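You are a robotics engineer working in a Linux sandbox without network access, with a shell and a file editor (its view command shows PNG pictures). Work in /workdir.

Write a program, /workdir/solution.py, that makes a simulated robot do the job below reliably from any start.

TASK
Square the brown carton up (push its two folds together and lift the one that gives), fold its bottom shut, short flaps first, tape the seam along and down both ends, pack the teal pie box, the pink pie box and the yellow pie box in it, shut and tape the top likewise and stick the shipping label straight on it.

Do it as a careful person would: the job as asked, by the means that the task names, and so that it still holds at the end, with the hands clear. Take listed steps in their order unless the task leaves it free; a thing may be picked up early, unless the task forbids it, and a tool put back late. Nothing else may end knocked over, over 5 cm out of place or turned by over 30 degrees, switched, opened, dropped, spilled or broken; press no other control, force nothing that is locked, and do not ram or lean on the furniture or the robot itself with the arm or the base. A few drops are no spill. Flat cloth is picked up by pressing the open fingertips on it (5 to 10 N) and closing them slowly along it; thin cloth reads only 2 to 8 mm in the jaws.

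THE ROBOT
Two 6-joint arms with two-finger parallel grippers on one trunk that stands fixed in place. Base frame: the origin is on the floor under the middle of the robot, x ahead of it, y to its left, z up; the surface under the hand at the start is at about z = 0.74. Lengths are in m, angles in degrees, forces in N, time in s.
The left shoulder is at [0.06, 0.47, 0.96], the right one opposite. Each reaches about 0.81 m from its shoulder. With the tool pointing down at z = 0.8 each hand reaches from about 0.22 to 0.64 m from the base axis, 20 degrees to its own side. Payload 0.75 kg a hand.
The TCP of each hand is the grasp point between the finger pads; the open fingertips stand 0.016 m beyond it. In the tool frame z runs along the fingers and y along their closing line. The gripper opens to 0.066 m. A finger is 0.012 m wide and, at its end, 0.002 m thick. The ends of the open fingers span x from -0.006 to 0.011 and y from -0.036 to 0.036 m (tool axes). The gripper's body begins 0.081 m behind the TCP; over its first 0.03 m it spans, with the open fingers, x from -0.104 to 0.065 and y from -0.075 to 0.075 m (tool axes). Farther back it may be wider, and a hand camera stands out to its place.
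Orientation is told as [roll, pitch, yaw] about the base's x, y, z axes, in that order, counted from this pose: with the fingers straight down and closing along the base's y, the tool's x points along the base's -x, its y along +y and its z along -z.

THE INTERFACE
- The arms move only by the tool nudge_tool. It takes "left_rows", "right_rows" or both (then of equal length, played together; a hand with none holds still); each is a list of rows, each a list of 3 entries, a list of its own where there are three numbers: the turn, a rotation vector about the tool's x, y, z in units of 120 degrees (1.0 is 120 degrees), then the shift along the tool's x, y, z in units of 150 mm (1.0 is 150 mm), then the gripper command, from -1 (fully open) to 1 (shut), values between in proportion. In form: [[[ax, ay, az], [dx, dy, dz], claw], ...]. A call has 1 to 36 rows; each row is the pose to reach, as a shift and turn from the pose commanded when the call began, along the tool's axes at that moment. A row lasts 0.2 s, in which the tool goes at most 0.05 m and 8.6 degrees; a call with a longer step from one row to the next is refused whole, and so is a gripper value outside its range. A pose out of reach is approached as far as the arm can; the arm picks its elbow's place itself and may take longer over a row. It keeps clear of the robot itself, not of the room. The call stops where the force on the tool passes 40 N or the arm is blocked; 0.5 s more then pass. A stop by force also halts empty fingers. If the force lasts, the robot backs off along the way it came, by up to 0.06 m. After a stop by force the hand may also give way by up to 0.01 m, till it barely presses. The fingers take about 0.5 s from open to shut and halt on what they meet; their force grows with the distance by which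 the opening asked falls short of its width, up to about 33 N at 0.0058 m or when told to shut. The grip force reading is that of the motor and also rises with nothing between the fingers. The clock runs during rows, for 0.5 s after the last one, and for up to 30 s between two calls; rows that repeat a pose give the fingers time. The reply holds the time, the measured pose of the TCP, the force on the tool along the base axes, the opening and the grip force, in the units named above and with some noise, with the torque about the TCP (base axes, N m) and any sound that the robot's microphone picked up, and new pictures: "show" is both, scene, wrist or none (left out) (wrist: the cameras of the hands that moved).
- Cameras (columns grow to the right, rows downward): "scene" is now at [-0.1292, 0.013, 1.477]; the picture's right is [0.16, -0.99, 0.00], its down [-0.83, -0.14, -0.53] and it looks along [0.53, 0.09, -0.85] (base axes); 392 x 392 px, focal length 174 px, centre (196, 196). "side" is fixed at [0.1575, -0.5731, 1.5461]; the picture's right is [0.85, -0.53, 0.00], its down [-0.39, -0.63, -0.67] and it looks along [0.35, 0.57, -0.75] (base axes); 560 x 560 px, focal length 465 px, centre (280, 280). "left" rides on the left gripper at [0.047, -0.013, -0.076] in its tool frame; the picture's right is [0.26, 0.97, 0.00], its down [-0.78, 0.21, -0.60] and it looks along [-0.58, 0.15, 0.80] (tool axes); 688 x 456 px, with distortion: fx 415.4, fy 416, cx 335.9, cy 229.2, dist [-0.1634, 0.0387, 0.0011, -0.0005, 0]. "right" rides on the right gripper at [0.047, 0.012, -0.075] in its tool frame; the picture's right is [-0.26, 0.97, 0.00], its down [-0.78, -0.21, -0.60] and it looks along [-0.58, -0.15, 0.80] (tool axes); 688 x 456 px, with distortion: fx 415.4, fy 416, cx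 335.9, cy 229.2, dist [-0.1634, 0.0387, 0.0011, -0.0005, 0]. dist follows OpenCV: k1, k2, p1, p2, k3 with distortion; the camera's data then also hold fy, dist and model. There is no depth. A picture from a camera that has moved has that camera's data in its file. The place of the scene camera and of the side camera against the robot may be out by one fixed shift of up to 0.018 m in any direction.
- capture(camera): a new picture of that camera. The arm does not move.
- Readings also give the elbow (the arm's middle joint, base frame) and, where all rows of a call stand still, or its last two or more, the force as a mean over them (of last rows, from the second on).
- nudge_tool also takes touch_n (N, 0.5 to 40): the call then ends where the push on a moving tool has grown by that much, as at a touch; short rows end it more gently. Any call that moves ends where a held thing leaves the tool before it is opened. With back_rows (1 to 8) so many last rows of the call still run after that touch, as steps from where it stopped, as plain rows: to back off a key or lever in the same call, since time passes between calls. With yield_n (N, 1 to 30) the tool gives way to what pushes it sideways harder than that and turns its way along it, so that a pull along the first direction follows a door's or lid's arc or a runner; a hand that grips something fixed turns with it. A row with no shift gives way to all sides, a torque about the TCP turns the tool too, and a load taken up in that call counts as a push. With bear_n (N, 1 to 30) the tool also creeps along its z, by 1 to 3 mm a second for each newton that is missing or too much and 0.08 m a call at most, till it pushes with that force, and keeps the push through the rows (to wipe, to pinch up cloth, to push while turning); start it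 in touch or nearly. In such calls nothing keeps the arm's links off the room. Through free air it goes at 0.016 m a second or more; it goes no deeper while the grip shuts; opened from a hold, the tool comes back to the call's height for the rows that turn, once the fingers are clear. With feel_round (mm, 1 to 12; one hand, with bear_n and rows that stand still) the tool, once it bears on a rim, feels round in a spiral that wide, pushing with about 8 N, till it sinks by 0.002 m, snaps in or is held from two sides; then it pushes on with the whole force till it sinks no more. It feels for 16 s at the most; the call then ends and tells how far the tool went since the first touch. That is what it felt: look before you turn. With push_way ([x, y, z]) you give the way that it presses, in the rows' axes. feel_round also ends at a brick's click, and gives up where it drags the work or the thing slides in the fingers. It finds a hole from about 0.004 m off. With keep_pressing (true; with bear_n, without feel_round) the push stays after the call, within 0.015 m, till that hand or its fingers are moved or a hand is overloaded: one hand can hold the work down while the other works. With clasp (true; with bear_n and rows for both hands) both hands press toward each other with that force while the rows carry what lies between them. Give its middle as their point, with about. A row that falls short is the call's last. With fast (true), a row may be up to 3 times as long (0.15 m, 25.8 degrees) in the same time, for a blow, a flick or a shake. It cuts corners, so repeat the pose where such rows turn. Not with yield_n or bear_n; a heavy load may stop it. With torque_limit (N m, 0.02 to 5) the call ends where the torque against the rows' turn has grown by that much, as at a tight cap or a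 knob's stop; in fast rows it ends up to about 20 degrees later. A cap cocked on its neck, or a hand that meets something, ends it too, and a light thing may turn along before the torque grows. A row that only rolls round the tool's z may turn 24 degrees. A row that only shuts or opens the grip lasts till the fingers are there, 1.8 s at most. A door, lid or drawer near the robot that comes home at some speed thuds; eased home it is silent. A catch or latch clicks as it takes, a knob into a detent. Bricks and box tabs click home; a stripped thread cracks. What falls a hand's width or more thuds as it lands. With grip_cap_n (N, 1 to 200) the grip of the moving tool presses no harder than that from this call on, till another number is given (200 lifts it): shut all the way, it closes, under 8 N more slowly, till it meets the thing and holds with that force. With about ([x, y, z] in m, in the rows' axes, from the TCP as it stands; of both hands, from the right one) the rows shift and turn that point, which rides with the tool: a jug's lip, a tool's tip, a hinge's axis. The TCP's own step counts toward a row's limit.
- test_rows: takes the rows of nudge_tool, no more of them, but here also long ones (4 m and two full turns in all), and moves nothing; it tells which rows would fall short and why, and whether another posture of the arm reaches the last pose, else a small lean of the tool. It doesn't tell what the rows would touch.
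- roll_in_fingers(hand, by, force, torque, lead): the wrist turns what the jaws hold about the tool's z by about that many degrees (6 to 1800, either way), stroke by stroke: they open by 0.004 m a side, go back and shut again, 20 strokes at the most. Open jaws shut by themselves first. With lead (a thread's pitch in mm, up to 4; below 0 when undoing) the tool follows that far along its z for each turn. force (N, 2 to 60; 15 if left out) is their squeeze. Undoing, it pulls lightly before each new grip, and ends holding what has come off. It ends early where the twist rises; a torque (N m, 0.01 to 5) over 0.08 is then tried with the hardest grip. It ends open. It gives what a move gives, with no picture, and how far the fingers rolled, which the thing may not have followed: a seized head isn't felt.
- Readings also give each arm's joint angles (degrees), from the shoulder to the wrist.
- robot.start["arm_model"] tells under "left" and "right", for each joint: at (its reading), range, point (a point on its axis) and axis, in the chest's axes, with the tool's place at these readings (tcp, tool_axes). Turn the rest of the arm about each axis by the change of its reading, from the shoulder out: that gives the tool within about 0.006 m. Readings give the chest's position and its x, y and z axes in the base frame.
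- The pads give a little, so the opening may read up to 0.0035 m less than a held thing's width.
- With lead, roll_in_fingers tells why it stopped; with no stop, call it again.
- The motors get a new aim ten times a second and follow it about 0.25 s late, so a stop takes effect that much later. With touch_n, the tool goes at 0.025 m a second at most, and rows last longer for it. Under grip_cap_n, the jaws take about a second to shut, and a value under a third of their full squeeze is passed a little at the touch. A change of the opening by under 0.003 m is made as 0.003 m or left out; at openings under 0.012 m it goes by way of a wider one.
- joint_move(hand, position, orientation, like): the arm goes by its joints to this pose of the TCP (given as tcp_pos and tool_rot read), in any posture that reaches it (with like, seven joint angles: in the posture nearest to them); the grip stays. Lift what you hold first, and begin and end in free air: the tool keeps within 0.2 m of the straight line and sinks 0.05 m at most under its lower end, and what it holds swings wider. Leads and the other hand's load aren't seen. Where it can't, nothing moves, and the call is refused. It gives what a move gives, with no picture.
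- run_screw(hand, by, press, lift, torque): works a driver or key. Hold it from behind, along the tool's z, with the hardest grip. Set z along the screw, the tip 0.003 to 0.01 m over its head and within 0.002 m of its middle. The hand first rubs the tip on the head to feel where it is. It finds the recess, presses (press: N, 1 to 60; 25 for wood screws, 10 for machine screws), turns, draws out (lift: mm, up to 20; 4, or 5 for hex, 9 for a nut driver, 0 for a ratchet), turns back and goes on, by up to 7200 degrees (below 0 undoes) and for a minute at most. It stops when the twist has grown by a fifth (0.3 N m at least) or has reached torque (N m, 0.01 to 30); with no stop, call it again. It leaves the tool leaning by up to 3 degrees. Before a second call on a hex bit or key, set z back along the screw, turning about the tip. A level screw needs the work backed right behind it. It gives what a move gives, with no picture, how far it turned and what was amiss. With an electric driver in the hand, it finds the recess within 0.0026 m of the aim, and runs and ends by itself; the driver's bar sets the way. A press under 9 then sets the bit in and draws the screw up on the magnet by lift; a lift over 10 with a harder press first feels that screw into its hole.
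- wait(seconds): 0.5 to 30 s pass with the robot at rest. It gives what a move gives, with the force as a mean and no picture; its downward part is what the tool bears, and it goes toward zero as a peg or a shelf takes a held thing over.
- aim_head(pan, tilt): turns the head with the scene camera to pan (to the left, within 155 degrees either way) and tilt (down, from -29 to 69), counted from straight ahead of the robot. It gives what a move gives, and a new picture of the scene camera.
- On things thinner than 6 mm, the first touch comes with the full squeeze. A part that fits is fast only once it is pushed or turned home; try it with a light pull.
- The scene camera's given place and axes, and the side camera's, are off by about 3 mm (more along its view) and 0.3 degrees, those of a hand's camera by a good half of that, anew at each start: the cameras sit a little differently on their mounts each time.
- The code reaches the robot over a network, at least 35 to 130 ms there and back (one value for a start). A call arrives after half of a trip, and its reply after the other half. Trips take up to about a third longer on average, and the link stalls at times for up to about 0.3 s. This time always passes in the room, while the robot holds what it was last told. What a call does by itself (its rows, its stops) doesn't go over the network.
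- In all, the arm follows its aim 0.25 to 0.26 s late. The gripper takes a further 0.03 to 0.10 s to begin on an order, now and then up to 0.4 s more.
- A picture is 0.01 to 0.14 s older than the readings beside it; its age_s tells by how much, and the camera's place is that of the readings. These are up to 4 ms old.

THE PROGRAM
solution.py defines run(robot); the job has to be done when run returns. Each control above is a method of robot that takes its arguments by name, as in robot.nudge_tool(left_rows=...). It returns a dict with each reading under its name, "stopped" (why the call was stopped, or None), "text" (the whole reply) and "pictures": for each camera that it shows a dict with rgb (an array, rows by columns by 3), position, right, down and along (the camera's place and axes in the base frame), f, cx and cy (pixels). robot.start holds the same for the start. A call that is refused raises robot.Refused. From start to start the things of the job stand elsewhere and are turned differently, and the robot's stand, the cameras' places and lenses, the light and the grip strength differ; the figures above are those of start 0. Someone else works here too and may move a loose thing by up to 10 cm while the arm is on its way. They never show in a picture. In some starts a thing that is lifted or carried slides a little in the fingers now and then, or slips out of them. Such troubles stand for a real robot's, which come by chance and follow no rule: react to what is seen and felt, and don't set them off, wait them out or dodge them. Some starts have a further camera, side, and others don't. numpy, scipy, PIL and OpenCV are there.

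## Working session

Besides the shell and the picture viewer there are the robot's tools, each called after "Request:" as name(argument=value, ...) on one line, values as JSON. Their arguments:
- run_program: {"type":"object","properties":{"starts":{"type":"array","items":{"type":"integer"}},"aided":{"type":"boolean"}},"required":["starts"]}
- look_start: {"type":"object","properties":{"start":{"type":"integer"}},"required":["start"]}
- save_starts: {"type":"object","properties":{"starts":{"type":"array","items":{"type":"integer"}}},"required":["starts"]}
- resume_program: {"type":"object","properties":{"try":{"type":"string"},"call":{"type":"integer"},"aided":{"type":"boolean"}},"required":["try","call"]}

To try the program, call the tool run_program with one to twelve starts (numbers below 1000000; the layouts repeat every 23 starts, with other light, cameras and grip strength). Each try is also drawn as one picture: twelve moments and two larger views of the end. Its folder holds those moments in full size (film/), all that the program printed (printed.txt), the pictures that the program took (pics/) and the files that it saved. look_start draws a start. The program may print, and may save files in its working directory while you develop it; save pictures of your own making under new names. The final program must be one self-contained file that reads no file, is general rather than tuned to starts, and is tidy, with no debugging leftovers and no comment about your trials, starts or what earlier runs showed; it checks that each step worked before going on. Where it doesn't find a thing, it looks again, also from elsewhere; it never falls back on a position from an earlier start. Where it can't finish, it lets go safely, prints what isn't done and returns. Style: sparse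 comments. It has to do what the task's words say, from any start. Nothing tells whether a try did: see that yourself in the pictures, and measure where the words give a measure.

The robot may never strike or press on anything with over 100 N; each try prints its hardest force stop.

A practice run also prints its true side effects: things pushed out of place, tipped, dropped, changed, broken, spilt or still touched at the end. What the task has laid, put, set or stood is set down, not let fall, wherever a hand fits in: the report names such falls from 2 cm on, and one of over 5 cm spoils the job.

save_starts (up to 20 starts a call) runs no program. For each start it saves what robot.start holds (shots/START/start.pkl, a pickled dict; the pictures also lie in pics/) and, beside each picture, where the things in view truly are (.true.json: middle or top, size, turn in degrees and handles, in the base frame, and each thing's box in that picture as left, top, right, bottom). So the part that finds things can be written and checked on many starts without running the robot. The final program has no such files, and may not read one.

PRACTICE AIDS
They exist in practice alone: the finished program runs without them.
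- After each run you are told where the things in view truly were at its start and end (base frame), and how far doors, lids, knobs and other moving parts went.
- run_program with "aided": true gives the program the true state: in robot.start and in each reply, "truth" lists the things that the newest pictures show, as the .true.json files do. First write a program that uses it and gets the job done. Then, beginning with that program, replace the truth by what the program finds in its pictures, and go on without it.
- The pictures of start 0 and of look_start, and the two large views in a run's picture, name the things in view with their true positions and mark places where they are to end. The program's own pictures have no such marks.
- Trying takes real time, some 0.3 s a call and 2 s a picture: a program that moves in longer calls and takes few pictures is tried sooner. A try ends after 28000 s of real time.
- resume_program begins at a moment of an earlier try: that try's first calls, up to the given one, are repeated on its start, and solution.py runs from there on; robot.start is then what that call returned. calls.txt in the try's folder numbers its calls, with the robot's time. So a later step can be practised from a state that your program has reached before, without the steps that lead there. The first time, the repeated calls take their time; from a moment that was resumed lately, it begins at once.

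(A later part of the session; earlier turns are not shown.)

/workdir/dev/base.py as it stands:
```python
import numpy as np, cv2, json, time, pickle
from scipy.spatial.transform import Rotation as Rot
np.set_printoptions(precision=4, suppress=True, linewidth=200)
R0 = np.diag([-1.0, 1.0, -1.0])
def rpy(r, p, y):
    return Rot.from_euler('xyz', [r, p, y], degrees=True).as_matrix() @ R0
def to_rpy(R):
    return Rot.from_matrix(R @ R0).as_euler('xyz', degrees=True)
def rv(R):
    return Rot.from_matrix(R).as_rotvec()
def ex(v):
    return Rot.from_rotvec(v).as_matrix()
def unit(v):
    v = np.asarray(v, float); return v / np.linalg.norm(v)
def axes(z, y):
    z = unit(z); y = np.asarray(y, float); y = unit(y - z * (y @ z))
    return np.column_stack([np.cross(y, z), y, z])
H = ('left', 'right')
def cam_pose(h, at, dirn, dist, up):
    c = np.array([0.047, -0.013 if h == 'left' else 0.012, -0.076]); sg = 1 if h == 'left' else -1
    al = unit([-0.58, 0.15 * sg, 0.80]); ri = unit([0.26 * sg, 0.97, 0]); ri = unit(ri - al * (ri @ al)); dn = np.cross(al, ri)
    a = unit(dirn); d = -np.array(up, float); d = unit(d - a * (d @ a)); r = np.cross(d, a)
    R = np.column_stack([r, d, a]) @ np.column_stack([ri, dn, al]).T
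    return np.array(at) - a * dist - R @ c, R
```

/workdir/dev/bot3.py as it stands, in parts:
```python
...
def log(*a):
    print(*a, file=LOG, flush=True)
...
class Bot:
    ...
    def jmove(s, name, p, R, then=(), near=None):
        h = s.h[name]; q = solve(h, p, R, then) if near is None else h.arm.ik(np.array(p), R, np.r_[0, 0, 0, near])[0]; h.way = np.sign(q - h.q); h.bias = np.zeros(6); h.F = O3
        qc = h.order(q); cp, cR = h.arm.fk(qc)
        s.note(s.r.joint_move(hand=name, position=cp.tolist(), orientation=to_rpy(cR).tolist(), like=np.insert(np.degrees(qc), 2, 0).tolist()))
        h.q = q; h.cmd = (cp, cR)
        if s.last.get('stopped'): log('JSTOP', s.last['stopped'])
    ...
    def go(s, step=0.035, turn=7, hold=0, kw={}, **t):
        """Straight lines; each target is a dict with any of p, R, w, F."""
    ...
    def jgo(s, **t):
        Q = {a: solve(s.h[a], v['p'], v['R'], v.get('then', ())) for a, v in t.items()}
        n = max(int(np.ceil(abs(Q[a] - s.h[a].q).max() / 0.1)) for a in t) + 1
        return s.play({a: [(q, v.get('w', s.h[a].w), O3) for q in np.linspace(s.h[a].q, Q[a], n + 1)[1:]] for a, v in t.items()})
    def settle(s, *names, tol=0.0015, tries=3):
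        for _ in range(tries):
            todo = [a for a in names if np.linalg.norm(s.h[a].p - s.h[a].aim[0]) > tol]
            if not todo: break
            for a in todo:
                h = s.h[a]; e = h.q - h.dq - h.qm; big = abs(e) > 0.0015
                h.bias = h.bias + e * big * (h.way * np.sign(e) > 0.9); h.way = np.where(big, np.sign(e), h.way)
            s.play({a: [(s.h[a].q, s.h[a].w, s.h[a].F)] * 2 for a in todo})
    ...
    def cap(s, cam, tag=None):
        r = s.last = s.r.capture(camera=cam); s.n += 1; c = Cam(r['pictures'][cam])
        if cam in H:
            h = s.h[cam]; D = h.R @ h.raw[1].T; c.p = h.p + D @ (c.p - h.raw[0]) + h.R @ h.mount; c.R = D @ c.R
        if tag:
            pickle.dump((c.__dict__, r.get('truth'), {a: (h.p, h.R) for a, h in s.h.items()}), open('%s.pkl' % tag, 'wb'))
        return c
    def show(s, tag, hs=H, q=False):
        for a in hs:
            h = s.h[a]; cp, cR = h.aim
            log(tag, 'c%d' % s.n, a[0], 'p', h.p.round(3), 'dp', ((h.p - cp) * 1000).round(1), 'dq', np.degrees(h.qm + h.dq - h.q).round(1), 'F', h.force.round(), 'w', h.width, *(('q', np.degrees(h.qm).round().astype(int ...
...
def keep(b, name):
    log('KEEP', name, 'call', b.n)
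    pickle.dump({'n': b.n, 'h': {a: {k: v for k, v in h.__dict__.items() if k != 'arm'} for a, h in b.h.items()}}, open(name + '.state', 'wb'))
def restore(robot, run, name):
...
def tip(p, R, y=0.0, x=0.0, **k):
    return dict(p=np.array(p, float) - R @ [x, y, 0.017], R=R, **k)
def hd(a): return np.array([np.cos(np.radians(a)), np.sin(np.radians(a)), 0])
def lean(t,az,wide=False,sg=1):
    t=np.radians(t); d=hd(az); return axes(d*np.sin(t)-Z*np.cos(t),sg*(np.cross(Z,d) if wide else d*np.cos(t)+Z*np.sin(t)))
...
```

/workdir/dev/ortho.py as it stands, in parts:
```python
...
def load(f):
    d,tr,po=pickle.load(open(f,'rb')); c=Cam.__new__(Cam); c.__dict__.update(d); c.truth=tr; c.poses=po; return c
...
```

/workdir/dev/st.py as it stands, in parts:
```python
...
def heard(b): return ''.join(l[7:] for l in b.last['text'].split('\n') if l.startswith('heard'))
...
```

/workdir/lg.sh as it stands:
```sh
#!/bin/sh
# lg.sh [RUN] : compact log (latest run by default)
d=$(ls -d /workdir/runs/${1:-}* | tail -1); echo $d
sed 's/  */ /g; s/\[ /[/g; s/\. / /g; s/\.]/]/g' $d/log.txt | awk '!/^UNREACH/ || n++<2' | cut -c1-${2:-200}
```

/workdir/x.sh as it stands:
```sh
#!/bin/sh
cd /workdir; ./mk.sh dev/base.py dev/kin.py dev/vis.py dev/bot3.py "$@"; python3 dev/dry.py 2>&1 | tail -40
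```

```bash
cd /workdir; cat dev/geo.py dev/cal2.py dev/ortho.py dev/truths.py dev/mont.py; python3 - <<'P'
import json
t=json.load(open('/workdir/shots/22/pics/000_scene.true.json')) if True else 0
for x in (t if isinstance(t,list) else t.get('things',t)): print(x)
P
ls shots/22 shots/22/pics
```

```text
def corners(x, y, z): return np.array([[a, b, c] for a in x for b in y for c in z]) / 1000
def shell(x, y, z, d=9):
    g = [np.linspace(*v, max(2, int(abs(v[1] - v[0]) / d) + 1)) for v in (x, y, z)]; P = corners(*g) * 1000
    return P[sum((P[:, i] == v[0]) | (P[:, i] == v[1]) for i, v in enumerate((x, y, z))) > 0] / 1000
_C = {}
def parts(name, w=0.066):
    """Points on the outline of a gripper, in its tool frame."""
    h = round(w * 500); k = (name, h)
    if k not in _C:
        cam = (-33, 8) if name == 'left' else (-8, 33); zs = np.r_[17, 10, np.arange(2, -72, -9)]; f = lambda z, v: np.interp(-z, [-17, 14, 45, 72], v)
        F = np.concatenate([corners(np.linspace(f(z, [-4, -16, -28, -28]), f(z, [6, 17, 28, 28]), 3), [s * (h + f(z, v)) for s in (-1, 1) for v in ([2, 14, 27, 27], [0, 0, 6, 6])], [z]) for z in zs])
        _C[k] = dict(tip=F[F[:, 2] > -0.02], fing=F[F[:, 2] <= -0.02], rail=shell((-22, 22), (-76, 76), (-96, -72)), cam=shell((35, 58), cam, (-90, -68)), hous=shell((-120, -40), (-24, 24), (-135, -95)), wrist=shell((-35, 35), (-35, 35), (-230, -96), 14))
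    return _C[k]
def hull(name, w=0.066): return np.concatenate(list(parts(name, w).values()))
def box_gap(X, lo, hi):
    d = np.maximum(np.array(lo) - X, X - np.array(hi)); return np.linalg.norm(np.maximum(d, 0), axis=-1) + np.minimum(d.max(-1), 0)
ENV = dict(body=([-1, -1, 0], [0.18, 1, 0.84]), table=([0.2, -1, 0], [1, 1, 0.738]), pies=([0.25, 0.075, 0], [0.6, 0.4, 0.78]), feeder=([0.5, 0.04, 0], [0.78, 0.3, 0.815]), gun=([0.33, -0.6, 0], [0.68, -0.39, 0.8]), leaf=([0.72, -0.45, 0], [1, 0.05, 1.0]))
def limb(arm, name, q, w=0.066):
    p, R, el, wr = arm.fk(q, True); return p + hull(name, w) @ R.T, np.linspace(el, wr, 12)
def gaps(arm, name, q, w=0.066):
    G, F = limb(arm, name, q, w)
    return {k: min(box_gap(G, *v).min(), box_gap(F, *v).min() - 0.03) for k, v in ENV.items()}
from scipy.spatial import cKDTree
def apart(A, B):
    d = lambda U, V: cKDTree(U).query(V)[0].min()
    return min(d(A[0], B[0]) - 0.004, d(A[0], B[1]) - 0.035, d(A[1], B[0]) - 0.035, d(A[1], B[1]) - 0.07)
def plates(o, psi, ang):
    """Carton as oriented boxes; ang: left short, right short, far long, near long."""
    a = np.array([np.cos(np.radians(psi)), np.sin(np.radians(psi)), 0]); Z = np.array([0, 0, 1.]); bb = np.cross(a, Z); out = {}
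    for k, n, t, half, wid, dz in (('L', a, ang[0], 0.105, 0.072, -0.004), ('R', -a, ang[1], 0.105, 0.072, -0.004), ('F', bb, ang[2], 0.075, 0.105, 0), ('N', -bb, ang[3], 0.075, 0.105, 0)):
        h = o + n * half + Z * dz; u = np.cross(Z, n); out['wall' + k] = (h, np.column_stack([u, Z, n]), [-wid, -0.2, 0], [wid, 0, 0.0034])
        if t is not None:
            t = np.radians(t); out['flap' + k] = (h, np.column_stack([u, Z * np.cos(t) - n * np.sin(t), n * np.cos(t) + Z * np.sin(t)]), [-wid, 0, 0], [wid, 0.076, 0.0034])
    return out
import sys
for f in ('base','kin','vis'): exec(open(f'dev/{f}.py').read())
from scipy.optimize import least_squares
def model(g):
    # edges: a,b,normal,kind ; g: long flap reach, short flap reach, slot y, left end, right end, flap end L, flap end R
    E=[]
    for sg in (-1,1):
        X=lambda d:0.465+sg*d
        E.append(([X(g[0]),-0.31,0.7525],[X(g[0]),-0.118,0.7525],[sg,0,0],0))
        E.append(([X(g[0]),-0.10,0.7415],[X(g[0]),0.03,0.7415],[sg,0,0],2))
        E.append(([X(g[1]),-0.10,0.750],[X(g[1]),0.03,0.748],[sg,0,0],3))
        E.append(([X(0.06),g[2],0.752],[X(0.115),g[2],0.752],[0,1,0],1))
        E.append(([X(0.06),g[5],0.745],[X(0.115),g[5],0.745],[0,1,0],0))
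        E.append(([X(0.06),g[6],0.750],[X(0.115),g[6],0.750],[0,-1,0],0))
    E.append(([0.425,g[3],0.745],[0.505,g[3],0.745],[0,1,0],0))
    E.append(([0.425,g[4],0.750],[0.505,g[4],0.750],[0,-1,0],0))
    P=[];T=[];N=[];K=[]
    for a,b,n,k in E:
        a,b=np.array(a),np.array(b)
        for t in np.linspace(0,1,10): P.append(a+(b-a)*t); T.append(unit(b-a)); N.append(n); K.append(k)
    return map(np.array,(P,T,N,K))
G0=np.array([0.1265,0.1225,-0.108,0.04,-0.32,0.037,-0.317])
def measure(c,g,W):
    im=cv2.GaussianBlur(c.rgb.astype(np.float32),(0,0),0.8)+4
    br=(im[...,0]-im[...,2])/im.sum(-1); L=np.log(im.sum(-1)); B=im[...,2]
    dark=(im.max(-1)<52).astype(np.uint8); dark=cv2.morphologyEx(dark,cv2.MORPH_OPEN,np.ones((11,11))); dark=cv2.dilate(dark,np.ones((9,9))).astype(np.float32)
    P,T,N,K=model(g)
    u=c.proj(P); t=c.proj(P+T*0.002)-u; n=np.c_[-t[:,1],t[:,0]]; n/=np.linalg.norm(n,axis=1)[:,None]
    n*=np.sign(((c.proj(P+N*0.002)-u)*n).sum(1))[:,None]
    k=np.arange(-W-4,W+4.1,0.25); S=u[:,None]+n[:,None]*k[None,:,None]
    v=bil(br,S); l=bil(L,S); bb=bil(B,S)
    gb=(v[:,:-32]-v[:,32:]); ge=(bb[:,20:-12]-bb[:,12:-20])/60*(gb>0.05)
    gl=(np.minimum(l[:,:-32],l[:,32:])-cv2.blur(l,(13,1))[:,16:-16])*0.3
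    gg=np.where((K==1)[:,None],gl,ge)
    gg*=(bil(dark,S)[:,16:-16]<0.1)*((S[:,16:-16]>5)&(S[:,16:-16]<[682,450])).all(-1)
    i=gg.argmax(1); ok=(gg.max(1)>0.08)&(dark[np.clip(u[:,1],0,455).astype(int),np.clip(u[:,0],0,687).astype(int)]<0.5)
    view=((c.p-P)*N).sum(1)/(c.p-P)[:,2]
    ok&=np.where(K==2,view>0.1,True)&np.where(K==3,view<-0.5,True)&np.where(K==0,view<0.15,True)
    return ok,u+n*k[16:-16][i][:,None],n
def grav(a,q):
    p,R,P,A=a.fk(q,True)
    ms=[(0.8,(P[1]+P[2])/2,2),(0.7,(P[2]+P[4])/2,3),(0.2,P[4],4),(0.7,(P[5]*2+p)/3,6)]
    return np.array([sum(np.cross(c-P[i],[0,0,-9.81*m])@A[i] for m,c,k in ms if i<k) for i in range(6)])
for run in sys.argv[1:]:
    am,tr,log=pickle.load(open(run+'/cal.pkl','rb'))
    for h in H:
        a=Arm(am[h]); V=[(rd,Cam(pic)) for hh,rd,pic,cmd in log if hh==h]
        Q=[q6(rd[h+'_joint angles']) for rd,c in V]
        base=[(c.p.copy(),c.R.copy()) for rd,c in V]; F0=[a.fk(q) for q in Q]; GT=[grav(a,q) for q in Q]
        if h=='left' and run==sys.argv[1]: print('fk err',[round(1000*np.linalg.norm(F0[i][0]-V[i][0][h+'_tcp_pos']),1) for i in range(14)])
        SG=[np.sign(Q[i]-Q[i-1]) if i else np.zeros(6) for i in range(len(Q))]
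        for name,sig in (('offs+cam',[3]*6+[.3]*3+[.002]*3+[1e-6]*12+[1e-6]*3),('+compl',[3]*6+[.3]*3+[.002]*3+[1]*6+[1e-6]*6+[1e-6]*3),('+gravlash',[3]*6+[.3]*3+[.002]*3+[1]*6+[1]*6+[1e-6]*3),('+mount',[3]*6+[3]*3+[.01]*3+[1]*6+[1e-6]*6+[1e-6]*3),('+base',[3]*6+[.3]*3+[.002]*3+[1]*6+[1e-6]*6+[3]*3)):
            sig=np.r_[sig,[0.002]*7]
            def st(x):
                y=x*sig
                for i,(rd,c) in enumerate(V):
                    p1,R1=a.fk(Q[i]+np.radians(y[:6]+y[12:18]*GT[i]+y[18:24]*np.tanh(GT[i]/0.05))); p0,R0_=F0[i]
                    B=ex(np.radians(y[24:27])); p1=a.pt[0]+B@(p1-a.pt[0]); R1=B@R1
                    D=R1@R0_.T; c.p=p1+D@(base[i][0]-p0)+R1@y[9:12]; c.R=D@base[i][1]@ex(np.radians(y[6:9]))
                return G0+y[-7:]
            if name=='offs+cam': x=np.zeros(len(sig)); Ws=(40,25,12,6,4)
            else: x=x0*sig0/sig*(sig>1e-5); Ws=(6,4)
            for W in Ws:
                g=st(x); M=[measure(c,g,W) for rd,c in V]
                def res(x,split=False):
                    P=next(model(st(x))); r=[((c.proj(P[ok])-m[ok])*n[ok]).sum(1) for (rd,c),(ok,m,n) in zip(V,M)]
                    return r if split else np.r_[np.concatenate(r),x*2]
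                x=least_squares(res,x,loss='soft_l1',f_scale=max(W/6,0.7),max_nfev=12).x
            if name=='offs+cam': x0,sig0=x,sig
            r=res(x,True); y=x*sig
            print(run[-2:],h,name,'med %.2f'%np.median(abs(np.concatenate(r))),'dq',y[:6].round(2),'cam',y[6:9].round(2),(y[9:12]*1e3).round(1),'k',y[12:18].round(2),y[18:24].round(2) if name=='+gravlash' else '',y[24:27].round(2) if name=='+base' else '', (y[-7:]*1e3).round(1) if name=='+compl' else '')
for f in ('base','kin','vis'): exec(open(f'/workdir/dev/{f}.py').read())
def load(f):
    d,tr,po=pickle.load(open(f,'rb')); c=Cam.__new__(Cam); c.__dict__.update(d); c.truth=tr; c.poses=po; return c
def ortho(c,o,ex_,ey,xr,yr,res=0.0005,grid=0.01,gain=1.0):
    xs=np.arange(xr[0],xr[1],res); ys=np.arange(yr[0],yr[1],res)
    P=np.array(o)+xs[None,:,None]*np.array(ex_)+ys[:,None,None]*np.array(ey)
    uv=c.proj(P).astype(np.float32); im=cv2.remap(c.rgb,uv[...,0],uv[...,1],cv2.INTER_CUBIC)
    im=np.clip(255*(im/255.)**(1/gain),0,255).astype(np.uint8)
    if grid:
        g=im.copy()
        for x in np.arange(np.ceil(xr[0]/grid),xr[1]/grid):
            X=int(round((x*grid-xr[0])/res)); cv2.line(g,(X,0),(X,9999),(0,255,255) if x%5 else (0,255,0),1)
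        for y in np.arange(np.ceil(yr[0]/grid),yr[1]/grid):
            Y=int(round((y*grid-yr[0])/res)); cv2.line(g,(0,Y),(9999,Y),(0,255,255) if y%5 else (0,255,0),1)
        im=cv2.addWeighted(im,.78,g,.22,0)
        for x in np.arange(np.ceil(xr[0]/grid/5),xr[1]/grid/5): cv2.putText(im,'%d'%round(x*grid*5000),(int((x*grid*5-xr[0])/res)+2,12),0,.4,(255,255,0))
        for y in np.arange(np.ceil(yr[0]/grid/5),yr[1]/grid/5): cv2.putText(im,'%d'%round(y*grid*5000),(2,int((y*grid*5-yr[0])/res)-2),0,.4,(255,255,0))
    return im
def save(im,f='/tmp/m.png'): cv2.imwrite(f,im[...,::-1])
import json,glob,numpy as np
def truths(s):
    T={}
    for f in glob.glob('/workdir/shots/%d/pics/*.true.json'%s):
        d=json.load(open(f))
        for t in (d if isinstance(d,list) else d['things']): T[(t['name'],tuple(t.get('centre',())))]=t
    out={}
    for (n,_),t in T.items(): out.setdefault(n,[]).append(t)
    return out
import sys,glob,os
from PIL import Image, ImageDraw
# mont.py out cols width files...   (wrist pictures are turned upright)
out,cols,w=sys.argv[1],int(sys.argv[2]),int(sys.argv[3]); fs=sys.argv[4:]
ims=[]
for f in fs:
    im=Image.open(f).convert('RGB')
    if f.endswith(('left.png','right.png')) and os.environ.get('ROT','1')=='1': im=im.rotate(180)
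    im=im.resize((w,int(im.height*w/im.width)),Image.LANCZOS); ImageDraw.Draw(im).text((3,3),os.path.basename(f),fill=(255,255,0)); ims.append(im)
rows=[ims[i:i+cols] for i in range(0,len(ims),cols)]
hs=[max(i.height for i in r) for r in rows]
W=Image.new('RGB',(w*cols,sum(hs))); y=0
for r,h in zip(rows,hs):
    for k,i in enumerate(r): W.paste(i,(k*w,y))
    y+=h
W.save(out)
{'name': 'brown carton', 'centre': [0.465, -0.065, 0.742], 'size': [0.21, 0.101, 0.004], 'yaw': -90.0, 'tilt': 0, 'foot_top_z': [0.74, 0.743]}
{'name': 'pie box', 'centre': [0.43, 0.125, 0.762], 'size': [0.118, 0.048, 0.036], 'yaw': 0.0, 'tilt': 0, 'foot_top_z': [0.744, 0.78], 'box': [169, 217, 182, 241]}
{'name': 'brown carton inside', 'top': [0.42, -0.065, 0.818], 'size': [0.198, 0.138], 'yaw': -90.0}
{'name': 'pie box', 'centre': [0.43, 0.205, 0.762], 'size': [0.118, 0.048, 0.036], 'yaw': 0.0, 'tilt': 0, 'foot_top_z': [0.744, 0.78], 'box': [152, 217, 167, 240]}
{'name': 'pie box', 'centre': [0.43, 0.285, 0.762], 'size': [0.118, 0.048, 0.036], 'yaw': 0.0, 'tilt': 0, 'foot_top_z': [0.744, 0.78], 'box': [135, 216, 152, 240]}
{'name': 'shipping label', 'centre': [0.62, 0.16, 0.815], 'size': [0.076, 0.114, 0.0], 'yaw': -90.0, 'tilt': 0, 'foot_top_z': [0.814, 0.816], 'box': [164, 188, 181, 202]}
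{'name': 'order tray', 'centre': [0.43, 0.205, 0.745], 'size': [0.24, 0.2, 0.011], 'yaw': -90.0, 'tilt': 0, 'foot_top_z': [0.74, 0.751], 'box': [131, 214, 185, 249]}
{'name': 'brown carton left bottom flap', 'centre': [0.38, -0.035, 0.748], 'handles': [[0.35, -0.059, 0.749]], 'moves': 'turns', 'axis': [0.0, -1.0, 0.03], 'pivot': [0.418, -0.035, 0.748], 'now': 0.0, 'shut_open': [90.0, 0.0], 'box': [192, 233, 223, 247]}
{'name': 'brown carton front bottom flap', 'centre': [0.376, -0.065, 0.742], 'handles': [[0.346, -0.031, 0.742]], 'moves': 'turns', 'axis': [0.0, 1.0, 0.0], 'pivot': [0.414, -0.065, 0.742], 'now': 0.0, 'shut_open': [90.0, 0.0], 'box': [192, 235, 236, 249]}
{'name': 'brown carton back bottom flap', 'centre': [0.376, -0.215, 0.751], 'handles': [[0.346, -0.249, 0.751]], 'moves': 'turns', 'axis': [0.0, -1.0, 0.0], 'pivot': [0.414, -0.215, 0.751], 'now': 0.0, 'shut_open': [90.0, 0.0], 'box': [223, 234, 269, 249]}
{'name': 'brown carton left wall', 'centre': [0.465, -0.035, 0.748], 'moves': 'turns', 'axis': [-1.0, 0.0, 0.0], 'pivot': [0.465, -0.11, 0.749], 'now': 2.0, 'shut_open': [90.0, 0.0], 'box': [192, 218, 222, 233]}
{'name': 'brown carton right bottom flap', 'centre': [0.38, -0.245, 0.744], 'handles': [[0.35, -0.221, 0.744]], 'moves': 'turns', 'axis': [0.0, 1.0, -0.03], 'pivot': [0.418, -0.245, 0.744], 'now': -0.0, 'shut_open': [90.0, 0.0]}
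{'name': 'brown carton back wall', 'centre': [0.465, -0.215, 0.751], 'moves': 'turns', 'axis': [-1.0, 0.0, 0.0], 'pivot': [0.465, -0.32, 0.749], 'now': 178.0, 'shut_open': [90.0, 0.0], 'box': [221, 218, 266, 236]}
{'name': 'brown carton right wall', 'centre': [0.465, -0.245, 0.744], 'moves': 'turns', 'axis': [-1.0, 0.0, 0.0], 'pivot': [0.465, -0.17, 0.743], 'now': 2.0, 'shut_open': [90.0, 0.0]}
{'name': 'label feeder', 'centre': [0.646, 0.16, 0.777], 'size': [0.12, 0.118, 0.075], 'yaw': -90.0, 'tilt': 0, 'foot_top_z': [0.74, 0.815], 'box': [162, 185, 185, 207]}
{'name': 'brown carton left top flap', 'centre': [0.55, -0.035, 0.748], 'handles': [[0.58, -0.035, 0.748]], 'moves': 'turns', 'axis': [0.0, 1.0, -0.03], 'pivot': [0.512, -0.035, 0.748], 'now': 0.0, 'shut_open': [90.0, 0.0], 'box': [194, 208, 221, 219]}
shots/22:
pics
start.pkl

shots/22/pics:
000_left.json
000_left.png
000_left.true.json
000_right.json
000_right.png
000_right.true.json
000_scene.json
000_scene.png
000_scene.true.json
000_side.json
000_side.png
000_side.true.json
```

View /workdir/start0/pics/000_side.png

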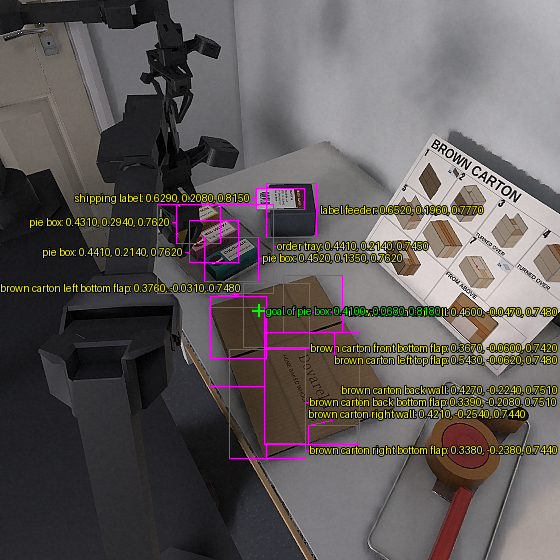

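```bash
cd /workdir; ls runs/063_start22/pics | tail -8; python3 - <<'P'
import cv2,glob,numpy as np
fs=sorted(glob.glob('/workdir/runs/063_start22/pics/*left.png'))
a=cv2.imread(fs[-1])
b=cv2.imread('/workdir/shots/22/pics/000_side.png')
print(fs[-1],a.shape,b.shape)
b=cv2.resize(b[130:400,370:560],None,fx=2.5,fy=2.5,interpolation=cv2.INTER_CUBIC)[:675]
a=np.vstack([a,np.zeros((675-456,688,3),np.uint8)])
cv2.imwrite('/tmp/m.png',np.hstack([a,b]))
P
```

```text
643_scene.json
643_scene.png
646_left.json
646_left.png
647_scene.json
647_scene.png
648_side.json
648_side.png
/workdir/runs/063_start22/pics/646_left.png (456, 688, 3) (560, 560, 3)
```

View /tmp/m.png

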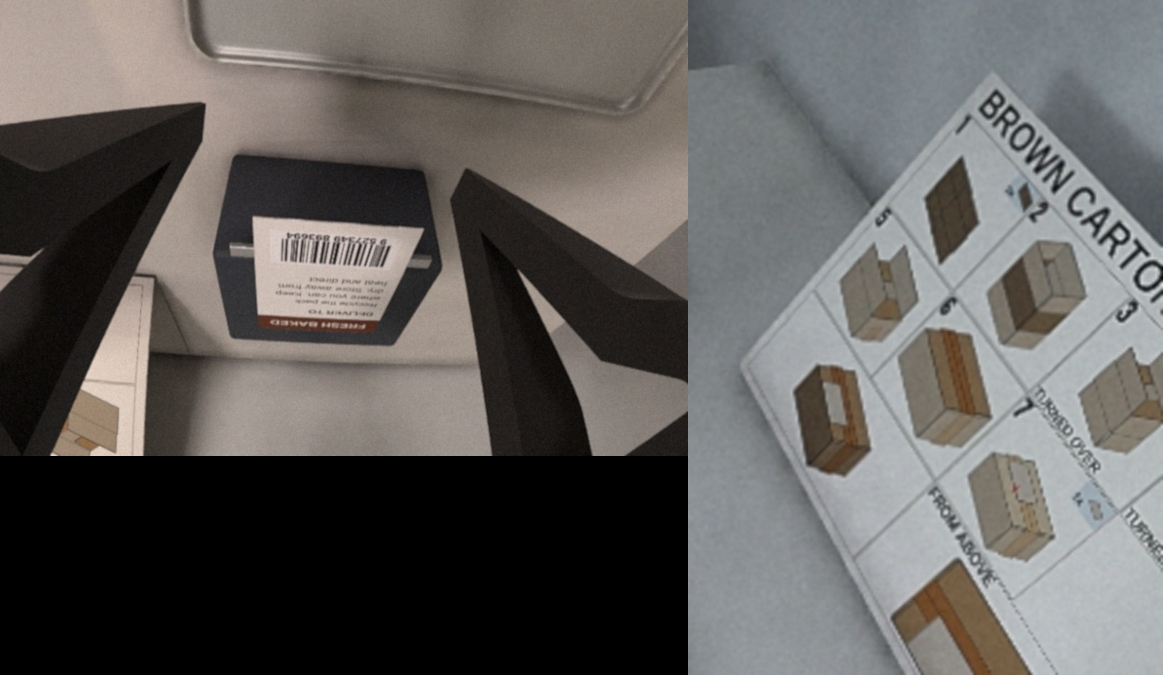

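```bash
cd /workdir; ls runs/063_start22 runs/063_start22/film; grep -ril "goal" runs/063_start22 shots/22 start0 | head; cat runs/063_start22/log.txt | tail -8
```

```text
runs/063_start22:
D2.state
F2.state
calls.txt
film
film.png
lab.pkl
log.txt
pics
printed.txt
solution.py

runs/063_start22/film:
00_609s.png
01_609s.png
02_641s.png
03_641s.png
04_661s.png
05_661s.png
06_694s.png
07_694s.png
08_698s.png
09_698s.png
10_698s.png
11_698s.png
runs/063_start22/pics/630_side.png
runs/063_start22/pics/648_side.png
y c564 GP [-196.1   35.6   -4.5] pitch 52.5 wchk 11.9 tilt 26 w 0.022
down c567 r p [ 0.451 -0.491  0.775] dp [ 2.1 -5.   5.1] dq [-0.6 -0.7  0.1 -0.2  0.4  1.6] F [-9. -1. 16.] w 0.0226
z c568 GP [-190.8   32.2   -3. ] pitch 27.8 wchk 20.4 tilt 6 w 0.0226
gun [0.5, -0.481, 0.773] -2.0 0 [[0.406, -0.495, 0.773]]
   pose [ 0.3974 -0.1143  0.7923] a [ 0.87 -0.49  0.  ] c [-0. -0.  1.] th 87.0 res 0.0016 btf=90 ftf=90 ltf=90 rtf=90
  T shipping label [0.62, 0.16, 0.815] yaw -90.0 tilt 0
  T label feeder [0.646, 0.16, 0.777] yaw -90.0 tilt 0
KEEP D2 call 579
```

View /workdir/runs/063_start22/film.png

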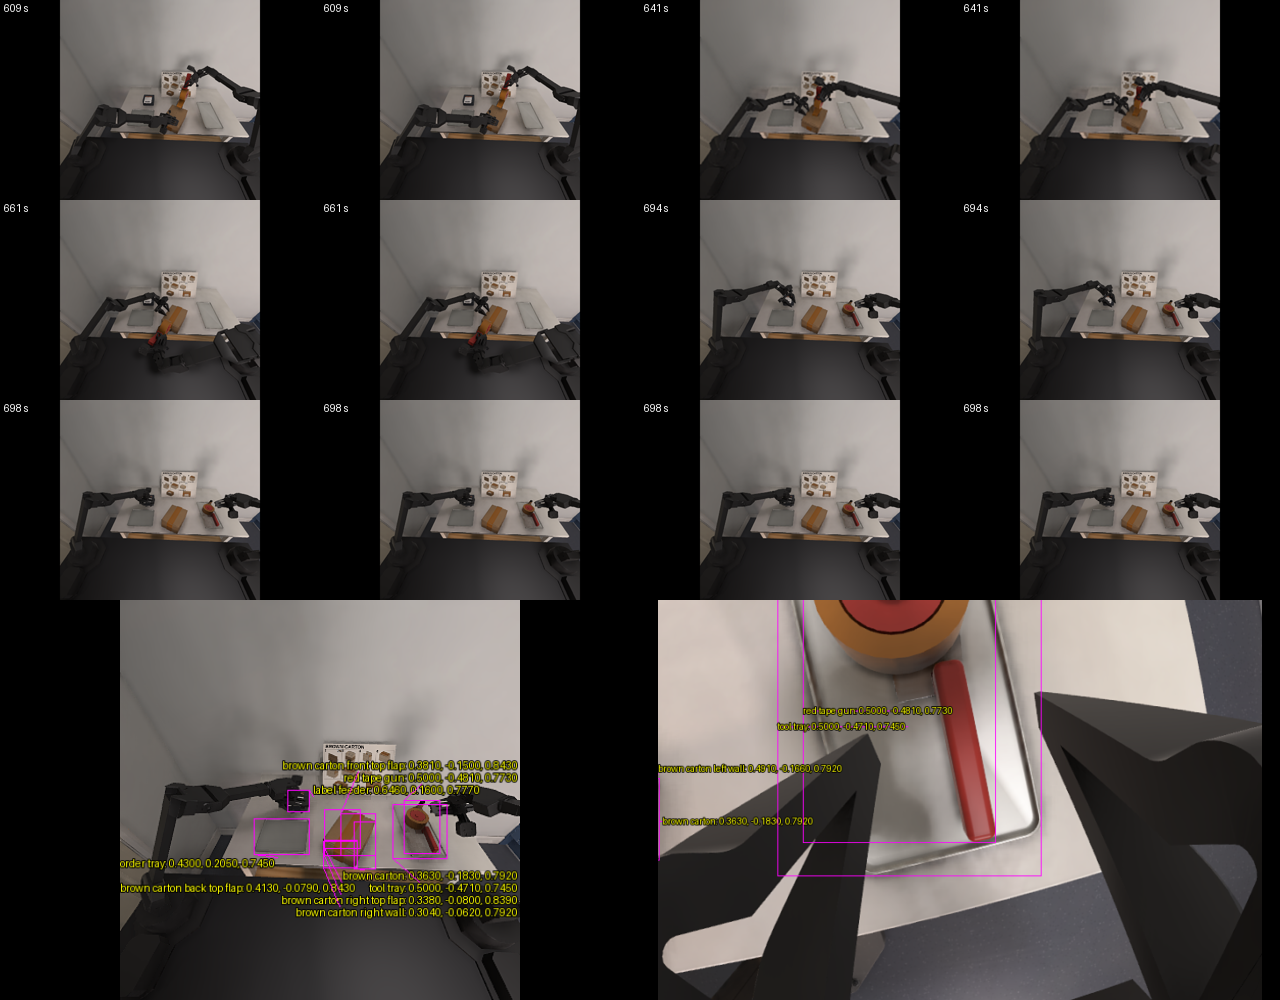

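```bash
cd /workdir; cat > dev/e49.py <<'E'
def lab(b,tag,cams=('side',)):
    for c in cams:
        b.cap(c); log(tag,[(t['centre'],t['yaw'],t['tilt'],t.get('size'),t.get('foot_top_z')) for t in b.last.get('truth',[]) if 'shipping' in t['name']])
def run(robot):
    b=restore(robot,63,'D2'); o,psi=np.array([0.3974,-0.1143,0.8428]),150.7
    e=np.array([0.563,0.16,0.815]); az=0; SG=1
    G=lambda d,up=0,p=20,w=0.03: tip(e+hd(az)*d+Z*up,lean(90-p,az,False,SG),w=w)
    C=lambda s,h,p=28,w=0: tip(o+hd(psi)*s+hd(psi-90)*0.037+Z*h,lean(90-p,psi+180,False,SG),w=w)
    d=G(-0.05,0.05); b.jmove('left',d['p'],d['R'],then=[G(0),C(0.05,0.05),C(0.05,0.01)]); b.go(left=G(-0.03)); b.settle('left'); b.cap('left'); b.go(left=G(0.014),step=0.01); b.settle('left'); b.show('at',['left'],q=True); b.cap('left')
    b.go(left=dict(w=0),hold=3,kw=dict(grip_cap_n=200)); b.show('grip',['left']); lab(b,'grip',('side','left')); keep(b,'LG')
    for d,up in ((0.016,0.015),(0.014,0.04),(0.005,0.08),(-0.02,0.12)):
        b.go(left=G(d,up,20,0),step=0.008); b.show(str(up),['left']); lab(b,'up'); log(heard(b))
    b.cap('left'); b.cap('scene')
    b.jgo(left=C(0.05,0.11)); b.show('over',['left'],q=True); lab(b,'over',('side','left','scene')); keep(b,'LO')
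E
./x.sh dev/st.py dev/e49.py
```

```text
run c580 d=G(-0.05,0.05); b.jmove('left | lpies -6 lfeeder -16
run c582 d=G(-0.05,0.05); b.jmove('left | lpies -6 lfeeder -17
run c584 b.go(left=dict(w=0),hold=3,kw= | lpies -6 lfeeder -4
run c587 b.go(left=G(d,up,20,0),step=0. | lpies 2
```

Request:
resume_program(try="063_start22", call=579, aided=true)

```text
start 22: the program ran to its end; ended at 714 s after 22 calls; force stops 0; side effects: order label is still touched; picture: runs/064_start22/film.png
truly, at the start (base frame, m): brown carton middle [0.465, -0.065, 0.742], turned -90.0 degrees; pie box middle [0.43, 0.125, 0.762], turned 0.0 degrees; brown carton inside top [0.42, -0.065, 0.818], turned -90.0 degrees; pie box middle [0.43, 0.205, 0.762], turned 0.0 degrees; pie box middle [0.43, 0.285, 0.762], turned 0.0 degrees; shipping label middle [0.62, 0.16, 0.815], turned -90.0 degrees; order tray middle [0.43, 0.205, 0.745], turned -90.0 degrees; brown carton left bottom flap middle [0.38, -0.035, 0.748], turned to 0.0 degrees (shut 90.0, open 0.0); brown carton front bottom flap middle [0.376, -0.065, 0.742], turned to 0.0 degrees (shut 90.0, open 0.0); brown carton back bottom flap middle [0.376, -0.215, 0.751], turned to 0.0 degrees (shut 90.0, open 0.0); brown carton left wall middle [0.465, -0.035, 0.748], turned to 2.0 degrees (shut 90.0, open 0.0); brown carton right bottom flap middle [0.38, -0.245, 0.744], turned to -0.0 degrees (shut 90.0, open 0.0); brown carton back wall middle [0.465, -0.215, 0.751], turned to 178.0 degrees (shut 90.0, open 0.0); brown carton right wall middle [0.465, -0.245, 0.744], turned to 2.0 degrees (shut 90.0, open 0.0); label feeder middle [0.646, 0.16, 0.777], turned -90.0 degrees; brown carton left top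 flap middle [0.55, -0.035, 0.748], turned to 0.0 degrees (shut 90.0, open 0.0)
truly, at the end (base frame, m): brown carton middle [0.363, -0.183, 0.792], turned 151.0 degrees; shipping label middle [0.399, -0.069, 0.924], turned -119.0 degrees; brown carton right top flap middle [0.338, -0.08, 0.839], turned to 90.0 degrees (shut 90.0, open 0.0); brown carton back top flap middle [0.413, -0.079, 0.843], turned to 90.3 degrees (shut 90.0, open 0.0); brown carton front top flap middle [0.381, -0.15, 0.843], turned to 90.2 degrees (shut 90.0, open 0.0); brown carton right wall middle [0.304, -0.062, 0.792], turned to 87.4 degrees (shut 90.0, open 0.0); brown carton back wall middle [0.432, -0.046, 0.792], turned to 92.6 degrees (shut 90.0, open 0.0); brown carton left top flap middle [0.457, -0.149, 0.839], turned to 90.0 degrees (shut 90.0, open 0.0); red tape gun middle [0.495, -0.481, 0.773], turned -3.0 degrees; tool tray middle [0.5, -0.471, 0.745], turned -90.0 degrees; brown carton front bottom flap middle [0.381, -0.15, 0.742], turned to 90.0 degrees (shut 90.0, open 0.0); brown carton left wall middle [0.491, -0.166, 0.792], turned to 87.4 degrees (shut 90.0, open 0.0); order tray middle [0.43, 0.205, 0.745], turned -90.0 degrees; label feeder middle [0.646, 0.16, 0.777], turned -90.0 degrees
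truly, parts that move: brown carton left bottom flap turns from 90 (shut) to 0 (open) degrees: 0 at the start, 0 to 0 on the way, 0 at the end; brown carton front bottom flap turns from 90 (shut) to 0 (open) degrees: 0 at the start, 0 to 90 on the way, 90 at the end; brown carton back bottom flap turns from 90 (shut) to 0 (open) degrees: 0 at the start, 0 to 0 on the way, 0 at the end; brown carton left wall turns from 90 (shut) to 0 (open) degrees: 2 at the start, 2 to 87.4 on the way, 87.4 at the end; brown carton right bottom flap turns from 90 (shut) to 0 (open) degrees: -0 at the start, -0 to -0 on the way, -0 at the end; brown carton back wall turns from 90 (shut) to 0 (open) degrees: 178 at the start, 92.6 to 178 on the way, 92.6 at the end; brown carton right wall turns from 90 (shut) to 0 (open) degrees: 2 at the start, 2 to 87.4 on the way, 87.4 at the end; brown carton left top flap turns from 90 (shut) to 0 (open) degrees: 0 at the start, 0 to 90 on the way, 90 at the end
```

```bash
cd /workdir; ./lg.sh 064; ls runs/064*/pics/*.png | xargs -n1 basename | tr '\n' ' '; python3 - <<'P'
import cv2,glob,numpy as np
d='/workdir/runs/064_start22/pics/'
S=sorted(glob.glob(d+'*side.png'))[-6:]; L=sorted(glob.glob(d+'*left.png'))[-5:]
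A=[cv2.resize(cv2.imread(f)[130:330,200:400],(300,300),interpolation=cv2.INTER_CUBIC) for f in S]
B=[cv2.resize(cv2.imread(f),(450,300)) for f in L]; B+=[B[0]*0]
cv2.imwrite('/tmp/m.png',np.vstack([np.hstack(A[:3]+[B[0]]),np.hstack(A[3:]+[B[1]]),np.hstack(B[2:5])]))
P
```

```text
/workdir/runs/064_start22
at c583 l p [0.56 0.161 0.821] dp [-0.6 0.6 0 ] dq [0 -0.1 0.2 0 0.1 -0 ] F [-6 5 4] w 0.0299 q [45 46 97 -115 46 53]
grip c585 l p [0.563 0.159 0.828] dp [1.7 -1.1 7.3] dq [0.2 -0.3 -0.4 0.1 1 -0.6] F [-11 7 10] w 0.0
grip [([0.621, 0.159, 0.821], -90.0, 0, [0.076, 0.114, 0.0], [0.815, 0.827])]
grip [([0.621, 0.159, 0.821], -90.0, 0, [0.076, 0.114, 0.0], [0.815, 0.827])]
KEEP LG call 587
0.015 c588 l p [0.562 0.16 0.835] dp [-0.9 -0.1 -1 ] dq [0.2 0.1 0 0.1 0.3 0 ] F [5 -5 -6] w 0.0
up [([0.62, 0.161, 0.824], -90.0, 8, [0.076, 0.114, 0.0], [0.815, 0.834])]

0.04 c590 l p [0.56 0.161 0.861] dp [-0.8 1.3 -0.1] dq [-0 -0.2 0.3 0.1 0.1 0 ] F [6 -6 -6] w 0.0
up [([0.615, 0.162, 0.837], -90.0, 25, [0.076, 0.114, 0.0], [0.815, 0.859])]

0.08 c592 l p [0.551 0.161 0.899] dp [-0.9 0.9 -2.3] dq [0.1 0.1 0.2 -0 0.2 0.2] F [6 -7 -5] w 0.0
up [([0.602, 0.161, 0.868], -90.0, 34, [0.076, 0.114, 0.0], [0.839, 0.897])]

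0.12 c594 l p [0.528 0.16 0.94 ] dp [0.5 -0 -1.2] dq [-0 0.2 -0.1 0 0 0.2] F [7 -7 -5] w 0.0
up [([0.579, 0.16, 0.909], -90.0, 34, [0.076, 0.114, 0.0], [0.88, 0.938])]

over c598 l p [0.357 -0.048 0.961] dp [-1.5 2.2 0.6] dq [0 -0.6 0.8 -0.3 -0.3 0.3] F [-2 8 0] w 0.0 q [72 27 91 -80 35 10]
over [([0.399, -0.069, 0.924], -119.0, 42, [0.076, 0.114, 0.0], [0.889, 0.96])]
over [([0.399, -0.069, 0.924], -119.0, 42, [0.076, 0.114, 0.0], [0.889, 0.96])]
over [([0.399, -0.069, 0.924], -119.0, 42, [0.076, 0.114, 0.0], [0.889, 0.96])]
KEEP LO call 601
650_side.png 653_left.png 655_left.png 657_side.png 658_left.png 660_side.png 662_side.png 664_side.png 667_side.png 668_left.png 669_scene.png 671_side.png 672_left.png 673_scene.png 
```

View /tmp/m.png

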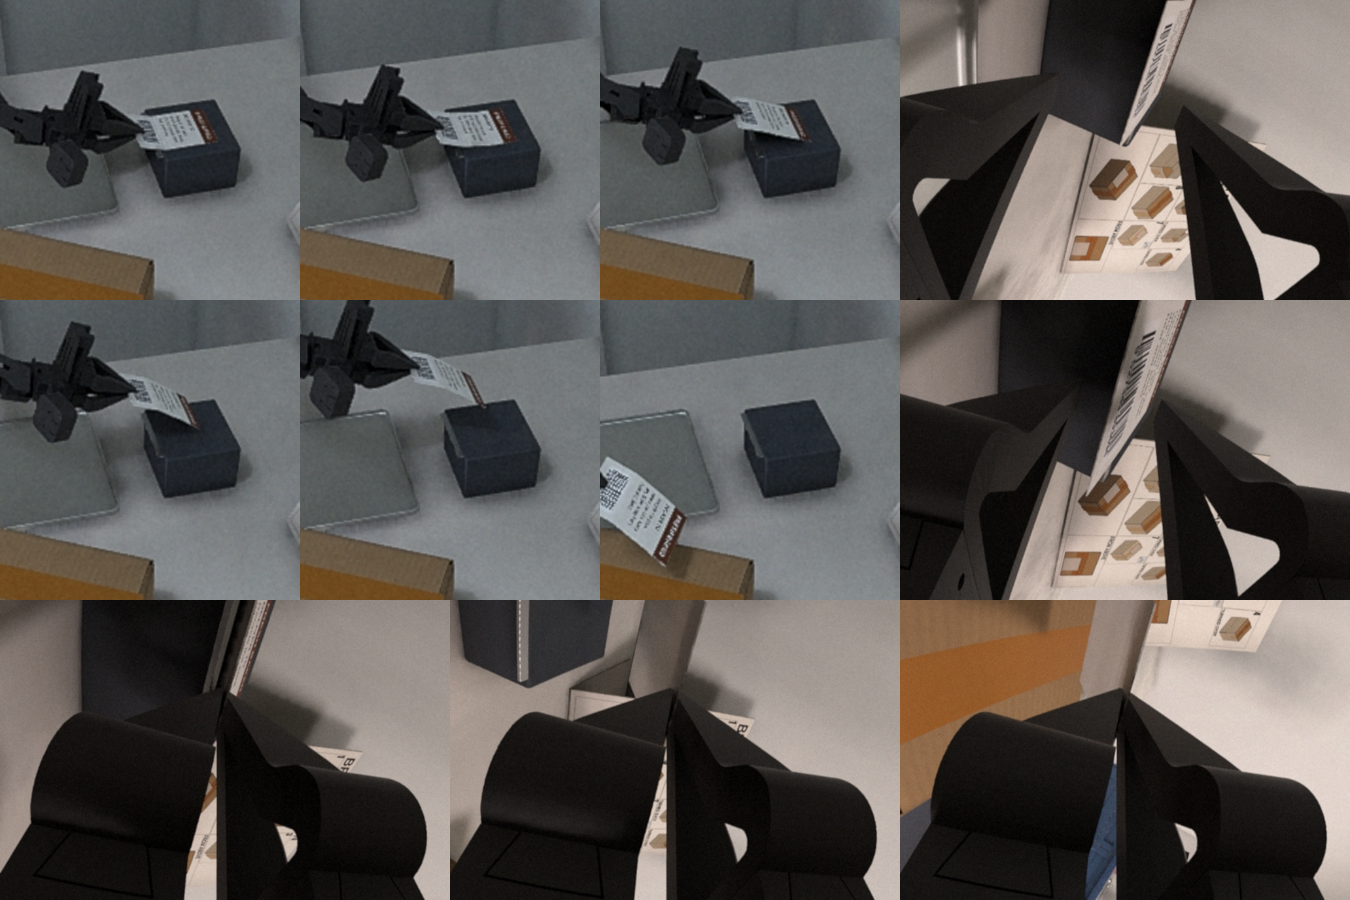

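```bash
cd /workdir; cat > dev/e50.py <<'E'
def lab(b,tag,cams=('side',)):
    for c in cams:
        b.cap(c)
        for t in b.last.get('truth',[]):
            if 'shipping' in t['name']: d=np.array(t['centre'])-o; log(tag,'s,off,h',np.round([d@hd(psi)*1e3,d@hd(psi-90)*1e3,d[2]*1e3]),t['yaw'],t['tilt'],t.get('foot_top_z'),heard(b))
o,psi=np.array([0.3974,-0.1143,0.8428]),150.7
def run(robot):
    b=restore(robot,64,'LO'); OFF=0.036
    C=lambda s,h,p=28,w=0: tip(o+hd(psi)*s+hd(psi-90)*OFF+Z*h,lean(90-p,psi+180,False,1),w=w)
    W=lambda s,h=0.006,w=0.04,F=0,off=0: tip(o+hd(psi)*s+hd(psi-90)*(OFF+off)+Z*h,lean(35,psi,True,1),w=w,F=-Z*F)
    b.go(left=C(0.022,0.09)); b.settle('left'); lab(b,'hover')
    for s,h in ((0.024,0.068),(0.034,0.045),(0.041,0.025),(0.043,0.009)):
        b.go(left=C(s,h),step=0.006); b.show(str(h),['left']); lab(b,'lay')
    d=W(-0.045,0.1); b.jmove('right',d['p'],d['R']); b.go(right=W(-0.045,0.02)); b.go(right=W(-0.045),step=0.007); b.go(right=W(-0.045,F=4),hold=1); lab(b,'press')
    b.go(right=W(0.012,F=4),step=0.01); b.show('wipe'); lab(b,'wipe'); keep(b,'LW')
    b.go(left=C(0.043,0.011,w=0.006),hold=1); lab(b,'open'); b.go(left=C(0.085,0.012,w=0.006),step=0.008); lab(b,'out'); b.go(left=C(0.15,0.08,w=0.03)); lab(b,'away',('side','scene'))
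    b.go(right=W(0.055,F=4),step=0.01); b.go(right=W(0.055,0.03)); lab(b,'wiped',('side','right'))
    b.go(right=W(-0.03,0.1)); lab(b,'end',('side','right')); keep(b,'LE')
E
./x.sh dev/st.py dev/e50.py
```

```text
UNREACH right [ 0.4628 -0.1097  0.9567] [  0. -35. 151.] -0.10698575993848047
run c612 d=W(-0.045,0.1); b.jmove('righ | rstraight 267
run c629 b.go(right=W(-0.03,0.1)); lab( | rstraight 223
```

Request:
resume_program(try="064_start22", call=601, aided=true)

```text
start 22: the program ran to its end; ended at 739 s after 32 calls; force stops 0; side effects: none; picture: runs/065_start22/film.png
truly, at the start (base frame, m): brown carton middle [0.465, -0.065, 0.742], turned -90.0 degrees; pie box middle [0.43, 0.125, 0.762], turned 0.0 degrees; brown carton inside top [0.42, -0.065, 0.818], turned -90.0 degrees; pie box middle [0.43, 0.205, 0.762], turned 0.0 degrees; pie box middle [0.43, 0.285, 0.762], turned 0.0 degrees; shipping label middle [0.62, 0.16, 0.815], turned -90.0 degrees; order tray middle [0.43, 0.205, 0.745], turned -90.0 degrees; brown carton left bottom flap middle [0.38, -0.035, 0.748], turned to 0.0 degrees (shut 90.0, open 0.0); brown carton front bottom flap middle [0.376, -0.065, 0.742], turned to 0.0 degrees (shut 90.0, open 0.0); brown carton back bottom flap middle [0.376, -0.215, 0.751], turned to 0.0 degrees (shut 90.0, open 0.0); brown carton left wall middle [0.465, -0.035, 0.748], turned to 2.0 degrees (shut 90.0, open 0.0); brown carton right bottom flap middle [0.38, -0.245, 0.744], turned to -0.0 degrees (shut 90.0, open 0.0); brown carton back wall middle [0.465, -0.215, 0.751], turned to 178.0 degrees (shut 90.0, open 0.0); brown carton right wall middle [0.465, -0.245, 0.744], turned to 2.0 degrees (shut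 90.0, open 0.0); label feeder middle [0.646, 0.16, 0.777], turned -90.0 degrees; brown carton left top flap middle [0.55, -0.035, 0.748], turned to 0.0 degrees (shut 90.0, open 0.0)
truly, at the end (base frame, m): brown carton middle [0.323, -0.156, 0.792], turned 152.0 degrees; shipping label middle [0.372, -0.052, 0.845], turned -118.0 degrees; brown carton right top flap middle [0.296, -0.053, 0.839], turned to 90.0 degrees (shut 90.0, open 0.0); brown carton left top flap middle [0.416, -0.119, 0.839], turned to 90.0 degrees (shut 90.0, open 0.0); brown carton back top flap middle [0.371, -0.051, 0.843], turned to 90.3 degrees (shut 90.0, open 0.0); brown carton right wall middle [0.261, -0.037, 0.792], turned to 87.4 degrees (shut 90.0, open 0.0); brown carton front top flap middle [0.341, -0.122, 0.843], turned to 90.2 degrees (shut 90.0, open 0.0); brown carton left wall middle [0.451, -0.136, 0.792], turned to 87.4 degrees (shut 90.0, open 0.0); brown carton back wall middle [0.389, -0.017, 0.792], turned to 92.6 degrees (shut 90.0, open 0.0); order tray middle [0.43, 0.205, 0.745], turned -90.0 degrees; label feeder middle [0.646, 0.16, 0.777], turned -90.0 degrees; leaflet middle [0.844, -0.19, 0.873], turned -90.0 degrees; red tape gun middle [0.495, -0.481, 0.773], turned -3.0 degrees; tool tray middle [0.5, -0.471, 0.745], turned -90.0 degrees
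truly, parts that move: brown carton left bottom flap turns from 90 (shut) to 0 (open) degrees: 0 at the start, 0 to 0 on the way, 0 at the end; brown carton front bottom flap turns from 90 (shut) to 0 (open) degrees: 0 at the start, 0 to 90 on the way, 90 at the end; brown carton back bottom flap turns from 90 (shut) to 0 (open) degrees: 0 at the start, 0 to 0 on the way, 0 at the end; brown carton left wall turns from 90 (shut) to 0 (open) degrees: 2 at the start, 2 to 87.4 on the way, 87.4 at the end; brown carton right bottom flap turns from 90 (shut) to 0 (open) degrees: -0 at the start, -0 to -0 on the way, -0 at the end; brown carton back wall turns from 90 (shut) to 0 (open) degrees: 178 at the start, 92.6 to 178 on the way, 92.6 at the end; brown carton right wall turns from 90 (shut) to 0 (open) degrees: 2 at the start, 2 to 87.4 on the way, 87.4 at the end; brown carton left top flap turns from 90 (shut) to 0 (open) degrees: 0 at the start, 0 to 90 on the way, 90 at the end
```

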